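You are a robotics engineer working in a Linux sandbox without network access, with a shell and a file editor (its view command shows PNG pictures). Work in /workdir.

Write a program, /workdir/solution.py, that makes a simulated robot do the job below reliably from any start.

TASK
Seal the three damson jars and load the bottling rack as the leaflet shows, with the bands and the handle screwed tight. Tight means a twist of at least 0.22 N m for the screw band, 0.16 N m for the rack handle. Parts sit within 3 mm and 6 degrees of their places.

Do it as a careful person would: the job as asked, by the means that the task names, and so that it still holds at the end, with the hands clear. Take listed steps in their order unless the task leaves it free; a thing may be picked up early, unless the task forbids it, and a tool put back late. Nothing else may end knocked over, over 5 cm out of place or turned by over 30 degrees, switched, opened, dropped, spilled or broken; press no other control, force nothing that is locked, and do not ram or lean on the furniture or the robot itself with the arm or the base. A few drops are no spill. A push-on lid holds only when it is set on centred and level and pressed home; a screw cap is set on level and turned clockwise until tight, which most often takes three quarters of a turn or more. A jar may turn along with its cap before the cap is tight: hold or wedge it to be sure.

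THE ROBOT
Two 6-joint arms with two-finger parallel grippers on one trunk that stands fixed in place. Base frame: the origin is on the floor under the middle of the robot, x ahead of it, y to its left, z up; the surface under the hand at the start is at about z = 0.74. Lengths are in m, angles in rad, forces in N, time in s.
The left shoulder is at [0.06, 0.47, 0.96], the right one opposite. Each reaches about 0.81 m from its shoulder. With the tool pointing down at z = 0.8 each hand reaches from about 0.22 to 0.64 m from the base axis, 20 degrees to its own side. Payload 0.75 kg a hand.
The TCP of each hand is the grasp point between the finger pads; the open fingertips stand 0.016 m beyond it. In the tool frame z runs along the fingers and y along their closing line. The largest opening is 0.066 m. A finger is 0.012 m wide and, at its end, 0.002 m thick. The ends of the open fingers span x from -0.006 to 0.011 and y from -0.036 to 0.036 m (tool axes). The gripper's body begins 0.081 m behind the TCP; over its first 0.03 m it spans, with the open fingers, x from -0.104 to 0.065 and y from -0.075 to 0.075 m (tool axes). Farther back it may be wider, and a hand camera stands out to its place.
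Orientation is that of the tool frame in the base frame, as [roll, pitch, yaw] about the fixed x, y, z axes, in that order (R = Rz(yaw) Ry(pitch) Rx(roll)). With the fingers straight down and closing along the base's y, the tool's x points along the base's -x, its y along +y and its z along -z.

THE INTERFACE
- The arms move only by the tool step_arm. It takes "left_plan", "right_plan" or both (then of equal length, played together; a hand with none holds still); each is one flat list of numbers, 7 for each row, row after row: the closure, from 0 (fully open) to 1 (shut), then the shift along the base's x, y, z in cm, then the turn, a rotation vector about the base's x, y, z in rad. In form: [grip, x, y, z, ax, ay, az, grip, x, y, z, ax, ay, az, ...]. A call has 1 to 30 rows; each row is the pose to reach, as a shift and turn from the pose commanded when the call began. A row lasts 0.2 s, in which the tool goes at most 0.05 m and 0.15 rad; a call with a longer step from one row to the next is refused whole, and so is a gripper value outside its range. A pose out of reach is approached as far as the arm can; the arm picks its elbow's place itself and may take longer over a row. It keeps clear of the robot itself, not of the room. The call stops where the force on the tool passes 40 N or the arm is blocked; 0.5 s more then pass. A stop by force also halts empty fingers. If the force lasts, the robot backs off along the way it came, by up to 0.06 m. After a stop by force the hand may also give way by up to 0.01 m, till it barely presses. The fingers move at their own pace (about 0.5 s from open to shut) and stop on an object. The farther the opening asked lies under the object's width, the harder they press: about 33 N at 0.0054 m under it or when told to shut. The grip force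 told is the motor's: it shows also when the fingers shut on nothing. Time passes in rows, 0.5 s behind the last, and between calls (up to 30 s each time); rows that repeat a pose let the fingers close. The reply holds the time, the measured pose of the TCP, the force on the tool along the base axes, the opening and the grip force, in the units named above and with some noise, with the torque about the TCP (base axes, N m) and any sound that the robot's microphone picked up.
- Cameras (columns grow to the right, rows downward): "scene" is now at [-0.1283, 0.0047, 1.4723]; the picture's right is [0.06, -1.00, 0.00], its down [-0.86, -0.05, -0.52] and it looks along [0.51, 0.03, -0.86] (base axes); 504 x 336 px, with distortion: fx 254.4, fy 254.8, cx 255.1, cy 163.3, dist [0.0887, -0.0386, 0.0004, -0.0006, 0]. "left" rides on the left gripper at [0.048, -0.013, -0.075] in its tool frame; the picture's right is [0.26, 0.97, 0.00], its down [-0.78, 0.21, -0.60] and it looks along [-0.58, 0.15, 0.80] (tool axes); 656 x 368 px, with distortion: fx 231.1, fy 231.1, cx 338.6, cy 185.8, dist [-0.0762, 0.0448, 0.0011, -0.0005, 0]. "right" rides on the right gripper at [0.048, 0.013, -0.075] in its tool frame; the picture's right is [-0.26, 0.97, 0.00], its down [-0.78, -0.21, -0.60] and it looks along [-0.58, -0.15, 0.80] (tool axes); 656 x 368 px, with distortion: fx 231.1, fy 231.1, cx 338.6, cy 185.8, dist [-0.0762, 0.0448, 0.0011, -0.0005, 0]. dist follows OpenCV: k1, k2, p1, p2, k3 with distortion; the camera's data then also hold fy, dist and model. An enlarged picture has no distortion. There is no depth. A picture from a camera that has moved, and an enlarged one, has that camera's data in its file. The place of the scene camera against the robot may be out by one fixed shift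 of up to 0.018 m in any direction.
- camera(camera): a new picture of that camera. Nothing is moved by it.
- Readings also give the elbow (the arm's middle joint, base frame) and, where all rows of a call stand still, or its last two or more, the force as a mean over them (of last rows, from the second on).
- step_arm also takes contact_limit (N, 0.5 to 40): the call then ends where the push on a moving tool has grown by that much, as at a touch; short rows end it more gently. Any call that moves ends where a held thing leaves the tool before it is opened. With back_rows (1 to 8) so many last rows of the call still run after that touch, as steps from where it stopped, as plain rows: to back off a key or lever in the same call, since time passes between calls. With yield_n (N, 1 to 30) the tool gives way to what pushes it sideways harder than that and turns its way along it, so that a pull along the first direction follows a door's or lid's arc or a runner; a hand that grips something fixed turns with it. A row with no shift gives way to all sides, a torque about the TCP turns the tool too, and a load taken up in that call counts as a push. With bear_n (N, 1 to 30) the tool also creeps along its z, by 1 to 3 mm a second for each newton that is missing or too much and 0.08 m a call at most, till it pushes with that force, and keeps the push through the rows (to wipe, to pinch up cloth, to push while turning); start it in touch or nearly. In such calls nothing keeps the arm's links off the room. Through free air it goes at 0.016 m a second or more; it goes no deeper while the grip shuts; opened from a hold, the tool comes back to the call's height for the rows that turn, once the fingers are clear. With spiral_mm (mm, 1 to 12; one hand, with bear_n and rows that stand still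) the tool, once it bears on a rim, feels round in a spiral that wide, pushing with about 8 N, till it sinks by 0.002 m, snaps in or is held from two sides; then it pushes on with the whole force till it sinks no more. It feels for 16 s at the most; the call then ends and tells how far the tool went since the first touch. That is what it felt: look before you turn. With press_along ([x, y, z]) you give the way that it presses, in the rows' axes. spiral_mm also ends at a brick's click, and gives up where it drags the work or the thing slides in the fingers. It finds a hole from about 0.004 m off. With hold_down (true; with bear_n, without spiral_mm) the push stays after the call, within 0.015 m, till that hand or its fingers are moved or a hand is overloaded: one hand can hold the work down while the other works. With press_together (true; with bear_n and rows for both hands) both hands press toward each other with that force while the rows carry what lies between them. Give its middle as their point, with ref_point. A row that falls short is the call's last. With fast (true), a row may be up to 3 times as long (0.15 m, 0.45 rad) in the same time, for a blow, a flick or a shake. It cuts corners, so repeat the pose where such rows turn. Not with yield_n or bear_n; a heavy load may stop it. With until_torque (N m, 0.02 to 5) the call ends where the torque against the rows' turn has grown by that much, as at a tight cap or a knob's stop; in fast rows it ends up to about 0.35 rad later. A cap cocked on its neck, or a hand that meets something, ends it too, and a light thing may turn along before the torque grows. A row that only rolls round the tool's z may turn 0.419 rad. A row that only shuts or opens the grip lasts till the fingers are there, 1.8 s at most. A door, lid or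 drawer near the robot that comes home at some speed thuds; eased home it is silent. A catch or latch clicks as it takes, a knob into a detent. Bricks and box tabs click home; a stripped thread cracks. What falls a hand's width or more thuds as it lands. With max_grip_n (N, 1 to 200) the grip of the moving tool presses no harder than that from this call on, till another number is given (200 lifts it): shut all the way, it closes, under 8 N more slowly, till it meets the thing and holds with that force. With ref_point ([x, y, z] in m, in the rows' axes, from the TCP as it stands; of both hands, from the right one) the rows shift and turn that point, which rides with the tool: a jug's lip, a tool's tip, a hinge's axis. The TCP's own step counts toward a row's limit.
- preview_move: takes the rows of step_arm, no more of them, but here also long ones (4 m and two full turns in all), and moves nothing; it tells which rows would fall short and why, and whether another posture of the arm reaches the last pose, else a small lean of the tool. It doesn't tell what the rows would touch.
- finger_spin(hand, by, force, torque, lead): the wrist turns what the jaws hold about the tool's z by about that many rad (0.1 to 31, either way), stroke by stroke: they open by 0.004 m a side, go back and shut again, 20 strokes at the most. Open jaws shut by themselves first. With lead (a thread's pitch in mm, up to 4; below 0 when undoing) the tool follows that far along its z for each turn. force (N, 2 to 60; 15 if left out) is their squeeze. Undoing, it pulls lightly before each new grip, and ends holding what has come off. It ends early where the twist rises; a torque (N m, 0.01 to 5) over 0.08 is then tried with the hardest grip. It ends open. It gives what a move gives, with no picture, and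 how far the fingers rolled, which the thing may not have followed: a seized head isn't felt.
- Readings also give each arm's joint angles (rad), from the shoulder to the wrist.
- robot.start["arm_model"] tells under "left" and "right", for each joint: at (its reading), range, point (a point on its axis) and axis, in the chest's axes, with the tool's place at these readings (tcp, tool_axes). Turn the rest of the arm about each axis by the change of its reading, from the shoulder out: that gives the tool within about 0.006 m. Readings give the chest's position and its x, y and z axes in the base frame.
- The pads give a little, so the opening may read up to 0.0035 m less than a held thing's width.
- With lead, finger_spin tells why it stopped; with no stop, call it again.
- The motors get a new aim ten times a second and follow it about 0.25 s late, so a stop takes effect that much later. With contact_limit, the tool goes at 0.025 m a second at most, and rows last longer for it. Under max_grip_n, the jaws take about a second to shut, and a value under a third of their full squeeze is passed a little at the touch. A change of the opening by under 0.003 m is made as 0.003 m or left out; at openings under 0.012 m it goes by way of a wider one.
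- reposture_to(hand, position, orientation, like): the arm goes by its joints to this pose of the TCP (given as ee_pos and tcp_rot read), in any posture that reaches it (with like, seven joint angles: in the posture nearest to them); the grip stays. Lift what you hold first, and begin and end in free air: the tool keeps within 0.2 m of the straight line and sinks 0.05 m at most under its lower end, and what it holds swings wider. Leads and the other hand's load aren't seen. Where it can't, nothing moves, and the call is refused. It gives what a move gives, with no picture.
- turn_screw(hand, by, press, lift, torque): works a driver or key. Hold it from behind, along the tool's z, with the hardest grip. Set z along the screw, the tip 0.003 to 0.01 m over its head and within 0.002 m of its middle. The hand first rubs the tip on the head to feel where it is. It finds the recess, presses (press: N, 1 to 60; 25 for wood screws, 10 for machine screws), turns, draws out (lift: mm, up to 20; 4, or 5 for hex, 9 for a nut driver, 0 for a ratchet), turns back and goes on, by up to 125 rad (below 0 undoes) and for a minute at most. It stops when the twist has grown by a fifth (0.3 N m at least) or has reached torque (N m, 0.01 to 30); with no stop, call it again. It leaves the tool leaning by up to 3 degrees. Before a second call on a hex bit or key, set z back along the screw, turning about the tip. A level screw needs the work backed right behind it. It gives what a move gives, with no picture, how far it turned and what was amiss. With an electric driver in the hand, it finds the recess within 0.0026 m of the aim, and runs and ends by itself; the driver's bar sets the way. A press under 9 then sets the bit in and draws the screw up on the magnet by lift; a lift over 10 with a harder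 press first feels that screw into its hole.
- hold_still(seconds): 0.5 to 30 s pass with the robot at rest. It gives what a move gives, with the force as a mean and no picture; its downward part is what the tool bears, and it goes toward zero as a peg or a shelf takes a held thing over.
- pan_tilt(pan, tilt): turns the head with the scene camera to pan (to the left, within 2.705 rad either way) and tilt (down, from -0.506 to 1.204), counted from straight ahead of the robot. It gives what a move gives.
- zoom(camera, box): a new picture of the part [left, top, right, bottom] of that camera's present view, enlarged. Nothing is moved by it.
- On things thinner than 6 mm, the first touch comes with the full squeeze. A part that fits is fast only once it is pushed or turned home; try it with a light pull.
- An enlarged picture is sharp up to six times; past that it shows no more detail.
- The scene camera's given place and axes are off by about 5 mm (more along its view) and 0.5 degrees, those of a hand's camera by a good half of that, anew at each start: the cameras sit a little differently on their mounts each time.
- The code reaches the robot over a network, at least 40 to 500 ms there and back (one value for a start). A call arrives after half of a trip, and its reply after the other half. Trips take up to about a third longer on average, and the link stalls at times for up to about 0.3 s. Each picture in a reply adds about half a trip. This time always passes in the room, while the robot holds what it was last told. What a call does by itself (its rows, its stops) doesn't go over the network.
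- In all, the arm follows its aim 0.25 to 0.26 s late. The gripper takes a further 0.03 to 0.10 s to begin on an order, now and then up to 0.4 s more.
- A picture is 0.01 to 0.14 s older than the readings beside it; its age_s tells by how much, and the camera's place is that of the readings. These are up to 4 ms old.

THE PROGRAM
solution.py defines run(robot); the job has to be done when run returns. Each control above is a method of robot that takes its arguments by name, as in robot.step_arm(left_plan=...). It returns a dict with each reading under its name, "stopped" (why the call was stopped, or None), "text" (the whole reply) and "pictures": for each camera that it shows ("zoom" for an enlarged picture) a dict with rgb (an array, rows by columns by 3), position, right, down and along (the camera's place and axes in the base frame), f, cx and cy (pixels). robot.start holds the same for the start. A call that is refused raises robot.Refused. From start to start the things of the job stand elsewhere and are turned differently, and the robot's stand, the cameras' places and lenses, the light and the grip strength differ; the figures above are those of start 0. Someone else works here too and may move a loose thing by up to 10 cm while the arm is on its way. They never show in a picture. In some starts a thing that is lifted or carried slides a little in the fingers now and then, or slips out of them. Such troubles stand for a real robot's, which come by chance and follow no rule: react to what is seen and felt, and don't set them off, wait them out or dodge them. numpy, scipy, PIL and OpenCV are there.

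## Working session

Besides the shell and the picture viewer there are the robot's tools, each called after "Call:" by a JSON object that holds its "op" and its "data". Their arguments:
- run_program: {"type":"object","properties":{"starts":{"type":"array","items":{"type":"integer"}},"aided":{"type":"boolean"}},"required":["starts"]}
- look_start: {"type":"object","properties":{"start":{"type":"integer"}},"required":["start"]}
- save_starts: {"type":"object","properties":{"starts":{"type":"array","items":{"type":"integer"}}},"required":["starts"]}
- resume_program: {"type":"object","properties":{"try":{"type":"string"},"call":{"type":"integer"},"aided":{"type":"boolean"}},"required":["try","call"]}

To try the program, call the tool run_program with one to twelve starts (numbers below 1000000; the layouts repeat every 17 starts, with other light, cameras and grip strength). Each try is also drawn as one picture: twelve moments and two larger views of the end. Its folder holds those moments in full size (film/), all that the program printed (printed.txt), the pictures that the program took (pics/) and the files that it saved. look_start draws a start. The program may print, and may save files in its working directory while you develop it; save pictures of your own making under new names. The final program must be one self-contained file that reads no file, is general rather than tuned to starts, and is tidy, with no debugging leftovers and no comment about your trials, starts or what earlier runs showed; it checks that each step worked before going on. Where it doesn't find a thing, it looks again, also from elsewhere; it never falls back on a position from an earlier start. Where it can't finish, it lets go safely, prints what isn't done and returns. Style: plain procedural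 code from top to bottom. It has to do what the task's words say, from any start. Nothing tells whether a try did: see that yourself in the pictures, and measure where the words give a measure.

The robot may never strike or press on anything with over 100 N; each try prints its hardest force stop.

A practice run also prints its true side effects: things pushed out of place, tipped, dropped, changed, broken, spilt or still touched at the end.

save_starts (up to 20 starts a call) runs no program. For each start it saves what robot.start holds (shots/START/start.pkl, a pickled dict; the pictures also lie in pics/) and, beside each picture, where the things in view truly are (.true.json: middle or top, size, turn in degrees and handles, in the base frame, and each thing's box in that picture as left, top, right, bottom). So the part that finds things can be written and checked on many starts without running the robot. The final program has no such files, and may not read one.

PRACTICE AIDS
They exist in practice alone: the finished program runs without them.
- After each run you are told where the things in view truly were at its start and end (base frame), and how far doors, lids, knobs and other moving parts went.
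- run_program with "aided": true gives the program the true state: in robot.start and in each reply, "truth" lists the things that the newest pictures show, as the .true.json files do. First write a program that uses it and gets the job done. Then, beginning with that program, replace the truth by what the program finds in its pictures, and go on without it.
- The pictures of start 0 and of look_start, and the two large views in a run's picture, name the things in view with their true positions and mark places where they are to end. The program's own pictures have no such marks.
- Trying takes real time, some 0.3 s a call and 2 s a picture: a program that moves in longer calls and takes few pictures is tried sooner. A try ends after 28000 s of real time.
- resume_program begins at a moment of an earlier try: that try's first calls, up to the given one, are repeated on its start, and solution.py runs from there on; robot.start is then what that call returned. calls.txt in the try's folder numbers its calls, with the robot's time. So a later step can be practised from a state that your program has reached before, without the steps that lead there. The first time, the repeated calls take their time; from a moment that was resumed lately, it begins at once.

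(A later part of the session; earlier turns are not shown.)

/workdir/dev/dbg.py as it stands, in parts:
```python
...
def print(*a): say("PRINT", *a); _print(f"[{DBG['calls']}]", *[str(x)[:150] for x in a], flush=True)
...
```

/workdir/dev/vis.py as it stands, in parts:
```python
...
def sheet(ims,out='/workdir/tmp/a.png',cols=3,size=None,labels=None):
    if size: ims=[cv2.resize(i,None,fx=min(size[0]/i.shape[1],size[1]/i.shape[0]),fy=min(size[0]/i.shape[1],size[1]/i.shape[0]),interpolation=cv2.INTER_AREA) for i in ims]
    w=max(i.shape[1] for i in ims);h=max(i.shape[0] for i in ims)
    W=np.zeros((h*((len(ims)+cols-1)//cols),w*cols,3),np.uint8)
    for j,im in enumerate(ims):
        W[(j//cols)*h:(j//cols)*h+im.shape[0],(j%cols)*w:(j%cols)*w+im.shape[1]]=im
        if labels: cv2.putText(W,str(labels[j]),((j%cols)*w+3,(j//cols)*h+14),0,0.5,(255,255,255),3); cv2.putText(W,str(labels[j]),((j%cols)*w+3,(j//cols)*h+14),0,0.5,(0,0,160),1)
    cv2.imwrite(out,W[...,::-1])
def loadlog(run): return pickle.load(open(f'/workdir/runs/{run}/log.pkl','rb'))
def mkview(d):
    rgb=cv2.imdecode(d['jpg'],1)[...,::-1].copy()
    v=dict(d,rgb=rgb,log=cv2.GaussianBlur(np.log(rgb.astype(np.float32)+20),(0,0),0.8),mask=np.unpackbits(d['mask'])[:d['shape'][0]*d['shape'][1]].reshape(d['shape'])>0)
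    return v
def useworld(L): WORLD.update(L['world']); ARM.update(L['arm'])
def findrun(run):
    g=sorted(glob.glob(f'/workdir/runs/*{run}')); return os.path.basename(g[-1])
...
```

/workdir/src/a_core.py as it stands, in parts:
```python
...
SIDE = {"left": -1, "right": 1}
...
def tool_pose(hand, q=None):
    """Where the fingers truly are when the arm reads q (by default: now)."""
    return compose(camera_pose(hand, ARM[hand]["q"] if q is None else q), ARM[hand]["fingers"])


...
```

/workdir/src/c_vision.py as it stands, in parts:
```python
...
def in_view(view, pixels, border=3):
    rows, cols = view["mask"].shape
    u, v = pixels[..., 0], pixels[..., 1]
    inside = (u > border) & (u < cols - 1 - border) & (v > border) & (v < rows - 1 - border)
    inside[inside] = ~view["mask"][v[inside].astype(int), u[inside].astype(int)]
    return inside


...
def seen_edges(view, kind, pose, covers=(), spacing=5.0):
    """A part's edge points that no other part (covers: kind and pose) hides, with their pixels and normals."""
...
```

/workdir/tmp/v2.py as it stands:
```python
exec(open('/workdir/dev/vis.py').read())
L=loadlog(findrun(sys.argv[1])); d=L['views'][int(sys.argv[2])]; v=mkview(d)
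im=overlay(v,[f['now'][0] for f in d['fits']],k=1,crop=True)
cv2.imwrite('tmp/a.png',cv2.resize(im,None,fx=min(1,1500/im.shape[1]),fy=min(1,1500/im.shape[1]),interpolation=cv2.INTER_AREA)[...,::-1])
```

```bash
cd /workdir && cut -c1-170 runs/024_start85/debug.txt | head -8; echo; sed -n '/PLAN ring/,$p' runs/024_start95/debug.txt | cut -c1-150 | head -42; echo;  sed -n '/PLAN ring/,$p' runs/024_start92/debug.txt | cut -c1-150 | grep -v "v[0-9]* \(lid\|band\|handle\|thermo\)" | head -48
```

```text
[24]   cand v0 rack 0.46@[389, 23, 757] 0.30@[308, 20, 757]
[26]   cand v1 rack 
[28]   cand v2 rack 0.23@[325, 147, 757] 0.19@[163, 385, 757]
[31]   cand v3 rack 0.30@[383, 11, 757] 0.23@[307, 22, 757]
[33]   cand v4 rack 0.15@[408, -385, 757] 0.09@[385, -370, 757]
[36]   cand v5 rack 0.18@[484, 317, 757] 0.09@[491, 394, 757]
[38]   cand v6 rack 0.28@[525, 145, 757] 0.25@[472, 128, 757]
[41]   cand v7 rack 0.57@[384, 35, 757] 0.29@[489, -17, 757]

[209] PLAN ring [345, -138, 759] tilt 0 err [-1.2, -1.0, 0.2] t0 left lean 24 w 0.005 -> 0
[212]   fit v55 ring good 0.98 n 240 motion [ 3.8  0.5  2.5 -7.2  4.2  0.6] at [ 349.2 -137.3  761.7]
[214]   fit v56 ring good 1.00 n 352 motion [-0.2  0.  -0.1 -4.9 -1.1  0.8] at [ 349.  -137.3  761.5]
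[217] gripped ring [349, -137, 762] tilt 1 err [0.3, 2.5, -2.5] t6 width 0.0038 force 14.1 off [-0.8  0.2  0.5] moved [ 1.5 -0.8  3.4]
[220]   fit v57 rack good 0.86 n 79 motion [ -4.9  -0.3   3.   -0.1  -0.3 -15.4] at [340.9 141.8 759.1]
[221]   fit v58 ring good 0.74 n 126 motion [ 0.2  0.6  1.1 28.9 98.4  1.4] at [336.8 229.9 865.9]
[221]   fit v58 jar good 0.76 n 288 motion [-1.1 -1.4 -0.6 -0.5  4.  -0.4] at [310.1 198.4 791. ]
[228]   settled 3.1 [0.6 0.4 1. ]
[232]   fit v59 rack good 0.80 n 131 motion [ 1.4 -1.8 -0.7  6.2 -0.8 14.8] at [342.2 140.  758.4]
[233]   fit v60 ring good 0.78 n 293 motion [-0.3  2.6  0.   0.1  4.6 -0.2] at [310.7 199.  829.8]
[233] SITS True ring [-0.3  2.6  0. ] tilt 0.3 ring:[320, 199, 829] y38 t0 jar:[320, 199, 790] y-134 t0
[233] snap 233
[233] PLAN ring [344, -223, 759] tilt 0 err [-2.3, -1.3, 0.2] t0 right lean 12 w 0.005 -> 1
[237]   fit v61 ring good 0.84 n 255 motion [ 3.8  1.2  2.1 -5.5 -3.4  0.3] at [ 348.2 -222.   761.3]
[239]   fit v62 ring good 0.86 n 270 motion [-0.1  0.1 -0.3 -2.  -0.7  0.2] at [ 348.1 -221.9  761. ]
[243] gripped ring [348, -222, 761] tilt 0 err [1.4, 0.9, 1.0] t0 width 0.0049 force 12.0 off [-0.4 -0.3  0.5] moved [-0.1 -0.   0. ]
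[246]   fit v63 rack good 0.70 n 155 motion [ 1.2  0.1 -0.9  0.7 -2.8 -1.4] at [343.4 140.2 757.5]
[247]   fit v64 ring good 0.86 n 145 motion [ 0.7  0.6  0.4 18.3 -3.2 -0.6] at [327.5  93.5 871.8]
[247]   fit v64 jar good 0.46 n 294 motion [-1.5 -0.6  0.4 -7.8 -3.8  0.1] at [310.6  82.  791. ]
[254]   settled 5.0 [1.1 0.6 2.8]
[258]   fit v65 rack good 0.66 n 173 motion [ 0.1 -0.1  0.2  1.3 -3.9 -5. ] at [343.6 140.  757.7]
[259]   fit v66 ring good 0.71 n 270 motion [ 0.6  0.1  0.2 -1.1 -8.6  0.2] at [310.6  82.7 830.4]
[259] SITS True ring [0.6 0.1 0.2] tilt 0.5 ring:[319, 84, 829] y43 t0 jar:[319, 84, 790] y-158 t0
[259] snap 259
[259] PLAN ring [346, -53, 759] tilt 0 err [-1.4, -0.9, 0.2] t0 left lean 12 w 0.005 -> 2
[264]   fit v67 ring good 1.00 n 237 motion [ 2.7  0.4  1.9 -7.   7.6  0.6] at [349.  -52.3 761.1]
[266]   fit v68 ring good 1.00 n 287 motion [ 0.2  0.2  0.2 -1.4 -3.   0.9] at [349.1 -52.1 761.3]
[268] gripped ring [349, -52, 761] tilt 1 err [1.4, 0.7, 1.3] t0 width 0.0049 force 13.7 off [-0.4  0.9  0.6] moved [-0.5  0.1  0.6]
[271]   fit v69 rack good 0.90 n 54 motion [ 2.1  2.  -0.6 -0.1 -0.3 33.9] at [345.7 142.1 757. ]
[272]   fit v70 ring good 0.93 n 120 motion [ -0.2   0.5  -0.4  -4.8 -17.8   3.1] at [439.2 116.  866.2]
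[272]   fit v70 jar good 0.47 n 341 motion [ 1.  -1.  -1.3 -1.8  4.5  0.1] at [412.7 140.5 790.6]
[277]   settled 1.4 [-0.1 -0.1  1.2]
[281]   fit v71 rack good 0.69 n 166 motion [ 1.  -1.4 -2.7 -1.2  2.2  0.3] at [346.6 140.7 754.3]
[282]   fit v72 ring good 0.81 n 282 motion [ -1.6   1.2   3.1 -15.    1.6  -0.2] at [412.2 140.4 830. ]
[282] SITS False ring [-1.6  1.2  3.1] tilt 0.9 ring:[418, 140, 829] y-48 t0 jar:[419, 140, 790] y25 t0
[282] PRINT Trying again: the ring does not sit right.
[283] SURVEY
[300]   fit v73 rack good 0.65 n 386 motion [-2.5 -0.5  1.7  0.6 -1.9  8. ] at [344.2 140.2 756. ]
[300]   fit v73 handle good 0.82 n 128 motion [-4.8 -1.5 -0.1  6.3 -4.1  7.6] at [ 419.8 -266.9  756.8]
[300]   fit v73 band good 0.62 n 87 motion [  0.2  -0.   -0.1 -23.3  13.6  -0. ] at [383.4 506.6 751.1]
[300]   fit v73 band good 0.57 n 88 motion [-0.3  0.  -0.1  0.8 -6.5 -0. ] at [392.2 361.6 751.1]
[300]   fit v73 band good 0.60 n 96 motion [ -0.4   1.7  -0.2 -31.4   8.2   0. ] at [253.6 585.6 751.1]

[190] PLAN ring [436, -222, 759] tilt 0 err [-0.8, -0.8, 0.2] t0 right lean 35 w 0.005 -> 1
[194]   fit v45 ring good 0.79 n 310 motion [  5.8   3.2   3.4  -3.6 -15.4   0.6] at [ 441.4 -219.1  762.6]
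[196]   fit v46 ring good 0.86 n 372 motion [-0.6  0.1  0.2 -1.1 -2.4  0.6] at [ 440.8 -219.   762.8]
[200] gripped ring [441, -219, 763] tilt 1 err [3.4, 5.5, 2.8] t2 width 0.0043 force 12.0 off [ 0.5 -0.9  0.7] moved [ 0.  -0.   0.1]
[203]   fit v47 rack good 0.52 n 77 motion [ 0.4  1.3  0.9 -4.6  0.3 31.9] at [440.5 118.3 758.6]
[204]   fit v48 ring good 0.64 n 185 motion [ 2.1  2.2  0.2 27.7 26.  -0.2] at [505.2  80.2 866.3]
[204]   fit v48 jar good 0.84 n 271 motion [-5.8 -1.1  1.9  3.5  4.4  0.1] at [471.9  59.7 792.6]
[211]   settled 1.9 [ 0.3 -0.1  1.5]
[215]   fit v49 rack good 0.64 n 115 motion [ -1.2  -0.9  -0.5   2.    3.2 -26.7] at [439.3 117.3 758.1]
[216]   fit v50 ring good 0.73 n 325 motion [ 3.4  2.3  0.1 -0.1 -3.7  0.2] at [472.9  59.9 831.1]
[216] SITS False ring [3.4 2.3 0.1] tilt 0.2 ring:[478, 61, 829] y26 t0 jar:[478, 61, 790] y37 t0
[216] PRINT Trying again: the ring does not sit right.
[217] SURVEY
[234]   fit v51 rack good 0.83 n 332 motion [ 0.5 -1.  -0.3 -1.3 -0.9 -1.9] at [439.8 116.3 757.8]
[234]   fit v51 ring good 0.76 n 72 motion [ -0.3  -1.7  -0.    0.4 -20.6   0. ] at [472.6  58.1 831.1]
[234]   fit v51 ring good 0.93 n 70 motion [-0.   0.   0.  -1.6  3.4  0. ] at [426.3 -52.  759.2]
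[234]   fit v51 ring good 0.89 n 70 motion [ 0.  -0.  -0.  -3.5  8.  -0. ] at [ 431.1 -137.2  759.2]
[234] surveyed, missing {}
[236]   fit v52 rack good 0.73 n 177 motion [-0.4 -1.3 -0.1 -1.  -1.2 -0.6] at [438.9 116.  758. ]
[237]   fit v53 ring good 0.66 n 254 motion [ 5.2  2.  -1.3 -4.5 -0.4 -0.6] at [474.2  58.3 829.7]
[237] SITS False ring [ 5.2  2.  -1.3] tilt 0.3 ring:[478, 61, 829] y26 t0 jar:[478, 61, 790] y37 t0
[237] snap 237
[237] PLAN ring [431, -137, 759] tilt 0 err [-0.3, -0.6, 0.2] t0 right lean 24 w 0.005 -> 1
[241]   fit v54 ring good 0.72 n 270 motion [ 1.6  1.   3.5 -4.7 -5.3 -0.3] at [ 432.7 -136.2  762.7]
[243]   fit v55 ring good 0.83 n 323 motion [ 0.2 -0.1  0.   9.  -0.9 -0.5] at [ 432.9 -136.3  762.7]
[247] gripped ring [433, -136, 763] tilt 0 err [1.6, 0.2, 0.7] t10 width 0.0035 force 13.4 off [0.  0.3 0.9] moved [0.3 0.1 0.4]
[250]   fit v56 rack good 0.60 n 116 motion [ 1.   2.4  0.2 -2.2 -4.1 -3.6] at [439.9 118.4 758.2]
[251]   fit v57 ring good 0.62 n 168 motion [ 1.5  0.8 -0.8 84.4 -7.6  1.5] at [472.   58.5 876.5]
[251]   fit v57 jar good 0.42 n 269 motion [ 2.7  0.4 -2.8 -5.4 -2.1  0. ] at [472.1  59.3 789.5]
[251] PRINT Trying again: the right arm cannot reach there.
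[252] SURVEY
[270]   fit v58 rack good 0.84 n 344 motion [ 0.2 -2.  -0.9 -0.8  0.3  2.2] at [440.1 116.4 757.3]
[270]   fit v58 ring good 0.74 n 72 motion [ -0.3  -0.1  -0.    0.5 -25.    0.1] at [473.9  58.2 829.7]
[270]   fit v58 ring good 0.90 n 70 motion [-0.1  0.1  0.  -0.9  3.2  0. ] at [426.2 -52.  759.2]
[270] surveyed, missing {}
[272]   fit v59 ring good 0.55 n 237 motion [-0.1  0.1 -0.3 25.7 18.   3.9] at [ 529.7 -301.6  789.4]
[272] PRINT Giving up: the ring is not in the fingers as it was. Not done: ring, lid, band, handle, thermometer.
[275]   fit v60 ring good 0.54 n 237 motion [-0.1  0.1 -0.4 24.9 19.6  3.9] at [ 531.7 -301.8  792. ]
[275] PRINT CRASH RuntimeError('the ring is not in the fingers as it was') ['run:2101', 'run:2037', 'empty_hands:1989', 'put_down:1773', 'check_grip:1
[275] snap end
[275] PRINT done jjj t None real 533 cpu 74 pictures 61
```

```bash
cd /workdir && python3 tmp/v2.py 024_start85 0
```

```text
(no output)
```

View /workdir/tmp/a.png

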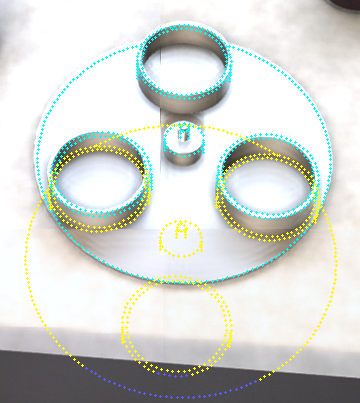

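```bash
cd /workdir && grep bearings runs/024_start9*/debug.txt; cat > tmp/v5.py <<'EOF'
# v5.py RUN id,id,... [size] : whole views with fits
exec(open('/workdir/dev/vis.py').read())
ims=[];lab=[]; size=int(sys.argv[-1]) if sys.argv[-1].isdigit() and len(sys.argv)%2==0 else 520
for run,ids in zip(sys.argv[1::2],sys.argv[2::2]):
  L=loadlog(findrun(run))
  for i in map(int,ids.split(',')):
    d=L['views'][i]; v=mkview(d); im=((v['rgb']/255.)**.75*255); im[v['mask']]+=(0,0,25); im=np.clip(im,0,255).astype(np.uint8); k=size/im.shape[1]; im=cv2.resize(im,None,fx=k,fy=k,interpolation=cv2.INTER_CUBIC if k>1 else cv2.INTER_AREA)
    for j,f in enumerate(d['fits']):
        for kind,pose in f['now']:
            p=seen_edges(v,kind,pose,f['covers'])[1]
            for u in ((p+.5)*k)[in_view(v,p)].astype(int): cv2.circle(im,(int(u[0]),int(u[1])),int(size>700),[(0,255,255),(255,255,0),(255,0,255)][j%3],-1)
    ims.append(im); lab.append(f"v{i} "+" ".join(f"{f['parts'][0][0]} {f['fit']['good']:.2f}" for f in d['fits']))
sheet(ims,cols=min(len(ims),1600//size),labels=lab)
EOF
python3 tmp/v5.py 024_start92 55,56,57,47,48,50 780
```

```text
runs/024_start92/debug.txt:[72] bearings [-3.6 -2.5  0. ] head [4.5 4.5 1.5] [ 5.5  4.2 -5.2]
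runs/024_start95/debug.txt:[73] bearings [-7.3 -0.8  0. ] head [-2.7 17.4  4.3] [2.4 0.1 3.3]
```

View /workdir/tmp/a.png

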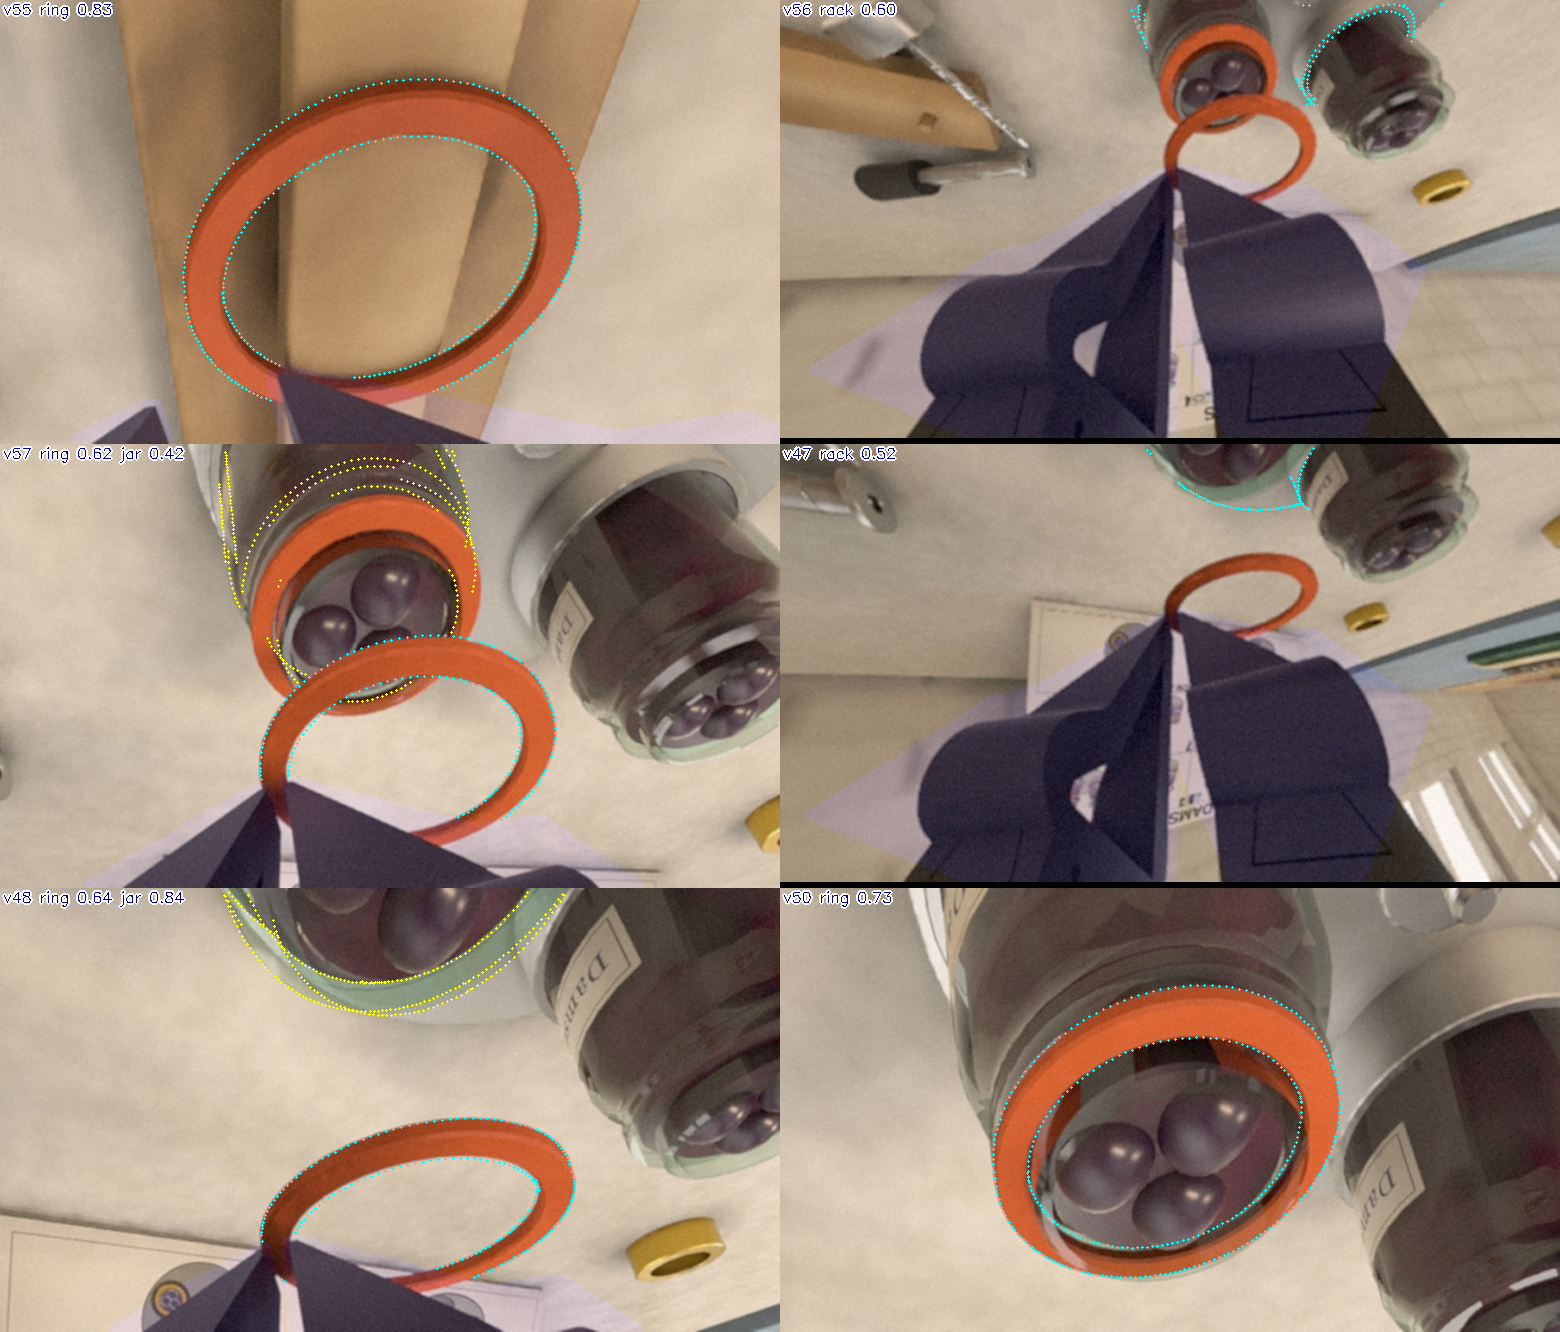

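```bash
cd /workdir && cat > tmp/q3.py <<'EOF'
# q3.py RUN from to : calls with true tool pose
exec(open('/workdir/dev/vis.py').read())
L=loadlog(findrun(sys.argv[1])); useworld(L); log=[l for l in L['log'] if int(sys.argv[2])<=l['n']<=int(sys.argv[3])+1]
for a,b in zip(log,log[1:]):
  for h in SIDE:
    if h+'_plan' in a['args']:
        q=a['arm'][h]['q']; aim=b['arm'][h]['aim']; p,R=tool_pose(h,q); r=a['r']
        print(a['n'],h[0],len(a['args'][h+'_plan'])//7,(p*1e3).round(1),'z',R[:,2].round(2),'lag',((aim-q)*1e3).round(0),'F',r[h+'_wrist_force'],'w',r[h+'_gripper_width'],r[h+'_grasp_force'], r['stopped'] or '')
EOF
python3 tmp/q3.py 024_start95 212 219; python3 tmp/q3.py 024_start95 221 230; python3 tmp/q3.py 024_start95 247 256;  python3 tmp/q3.py 024_start92 243 249; python3 tmp/v5.py 024_start95 56,58,62,64,68,70 520
```

```text
213 l 5 [ 326.3 -132.1  802.3] z [ 0.   -0.42 -0.91] lag [ -0. -28.  -2.   4.  -4.  -1.] F [-3.1, 5.7, -0.4] w 0.0148 0.1 
215 l 4 [ 326.2 -131.8  798.3] z [-0.   -0.41 -0.91] lag [  0. -28.  -6.   3.  -2.   2.] F [4.0, -8.1, -1.1] w 0.0148 0.0 
216 l 7 [ 324.8 -135.1  777.2] z [-0.   -0.41 -0.91] lag [ -1. -35.  -1.   4.  -8.   1.] F [-4.0, 5.5, -0.6] w 0.0148 0.2 
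217 l 5 [ 326.2 -135.9  780.6] z [-0.   -0.42 -0.91] lag [  1. -35.  10.   4. -15.   2.] F [-3.8, 8.7, 0.0] w 0.0038 14.1 
218 l 9 [ 324.6 -135.7  820.7] z [-0.   -0.42 -0.91] lag [ -1. -25. -18.   0.   2.   2.] F [-3.0, 4.1, -0.6] w 0.0038 13.9 
219 l 28 [352.8 211.1 880.6] z [ 0.29  0.29 -0.91] lag [  4. -23.   1.  -6.  -1.   4.] F [-1.1, 1.5, -1.0] w 0.0038 14.3 
222 l 7 [323.9 181.8 861.5] z [ 0.38  0.26 -0.89] lag [  1. -19.  -6.  -4.   3.   2.] F [0.8, -0.9, -0.9] w 0.0038 14.1 
223 l 4 [324.5 181.1 858.3] z [ 0.38  0.26 -0.89] lag [  1. -16.  -4.  -0.   0.  -1.] F [-0.4, 1.2, -0.4] w 0.0038 13.9 
224 l 4 [325.2 181.7 857.4] z [ 0.38  0.26 -0.89] lag [  2. -19.  -3.  -2.   1.   1.] F [1.4, -3.2, 0.0] w 0.0038 13.8 
225 l 4 [323.7 181.2 856.9] z [ 0.38  0.27 -0.89] lag [  0. -18.  -4.  -4.   1.   1.] F [-0.4, 0.8, -1.4] w 0.0038 13.8 
226 l 4 [324.3 181.1 857.3] z [ 0.38  0.27 -0.88] lag [  1. -19.  -3.  -2.   3.   2.] F [1.0, -1.5, -0.9] w 0.0038 14.0 
227 l 4 [324.1 181.4 857.4] z [ 0.39  0.27 -0.88] lag [ -1. -20.  -3.  -2.  -2.  -0.] F [0.0, 0.9, -0.5] w 0.0038 14.3 
228 l 4 [324.6 181.5 857.7] z [ 0.39  0.27 -0.88] lag [  2. -19.  -3.  -4.   2.   2.] F [0.9, -0.2, 0.1] w 0.0038 13.8 
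229 l 4 [324.5 181.6 857.7] z [ 0.39  0.27 -0.88] lag [  1. -18.  -3.  -5.   3.   1.] F [0.2, -1.0, -0.4] w 0.0038 14.2 
230 l 3 [324.4 181.7 857.7] z [ 0.39  0.27 -0.88] lag [  1. -18.  -4.  -5.   3.   1.] F [0.4, -1.2, 0.1] w 0.0148 0.1 
248 r 6 [327.6  64.9 862.7] z [ 0.15  0.13 -0.98] lag [  0. -21. -17.   1.   4.   2.] F [-1.5, -2.8, 0.1] w 0.0049 11.6 
249 r 4 [326.7  66.5 858.9] z [ 0.14  0.14 -0.98] lag [ -1. -22.  -8.  -2.  -1.  -0.] F [1.4, 4.5, 0.4] w 0.0049 11.2 
250 r 4 [326.7  66.2 856.1] z [ 0.14  0.13 -0.98] lag [ -2. -26.  -6.   1.  -5.  -2.] F [-2.0, -2.6, -1.6] w 0.0049 11.3 
251 r 4 [327.1  67.3 855.4] z [ 0.14  0.13 -0.98] lag [ -1. -32.   2.  -2.  -7.  -1.] F [-0.1, -0.6, -0.3] w 0.0049 11.4 
252 r 4 [326.5  65.7 856.5] z [ 0.13  0.12 -0.98] lag [ -1. -25.  -8.  -2.  -4.   4.] F [-3.2, -4.8, -2.0] w 0.0049 11.5 
253 r 4 [327.   65.9 857.3] z [ 0.13  0.12 -0.98] lag [ -1. -26.  -5.   0.  -6.  -2.] F [-2.7, -7.0, -1.2] w 0.0049 11.2 
254 r 4 [327.5  66.3 857.9] z [ 0.14  0.12 -0.98] lag [ -1. -24.  -7.   1.  -3.  -1.] F [-3.1, -6.8, -0.8] w 0.0049 11.3 
255 r 4 [327.6  67.2 858.9] z [ 0.14  0.13 -0.98] lag [ -1. -27.  -6.  -2.  -2.  -1.] F [-0.2, -2.5, 0.1] w 0.0049 11.1 
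256 r 3 [328.3  68.1 861.3] z [ 0.14  0.13 -0.98] lag [ -1. -28.   4.  -1.  -8.  -1.] F [1.4, 3.1, -0.2] w 0.0148 0.1 
244 r 7 [ 456.2 -131.5  780.4] z [-0.1   0.4  -0.91] lag [ -1. -29.  -1.   4.  -3.   1.] F [-0.6, 0.0, -1.2] w 0.0152 0.1 
245 r 4 [ 456.3 -131.8  779.4] z [-0.1   0.39 -0.91] lag [ -1. -25.  -4.   9.  -1.  -8.] F [-3.4, -1.5, 0.0] w 0.0152 0.0 
246 r 4 [ 456.  -131.4  778.9] z [-0.1   0.38 -0.92] lag [ -2. -26.  -5.   6.   1.  -5.] F [-2.8, -0.9, 0.0] w 0.0152 0.2 
247 r 5 [ 456.2 -131.3  779.3] z [-0.09  0.38 -0.92] lag [ -1. -25.  -6.   4.   2.  -2.] F [0.0, 0.2, 0.2] w 0.0035 13.4 
248 r 9 [ 454.7 -130.9  819.6] z [-0.1   0.39 -0.92] lag [ -1. -24. -12.  -1.   3.   3.] F [-2.5, -0.8, -0.2] w 0.0035 13.6 
249 r 23 [481.1  36.3 892.8] z [ 0.36  0.22 -0.91] lag [  0. -18. -11.  -2.   6.   4.] F [-2.7, -3.7, -0.9] w 0.0035 13.1 
```

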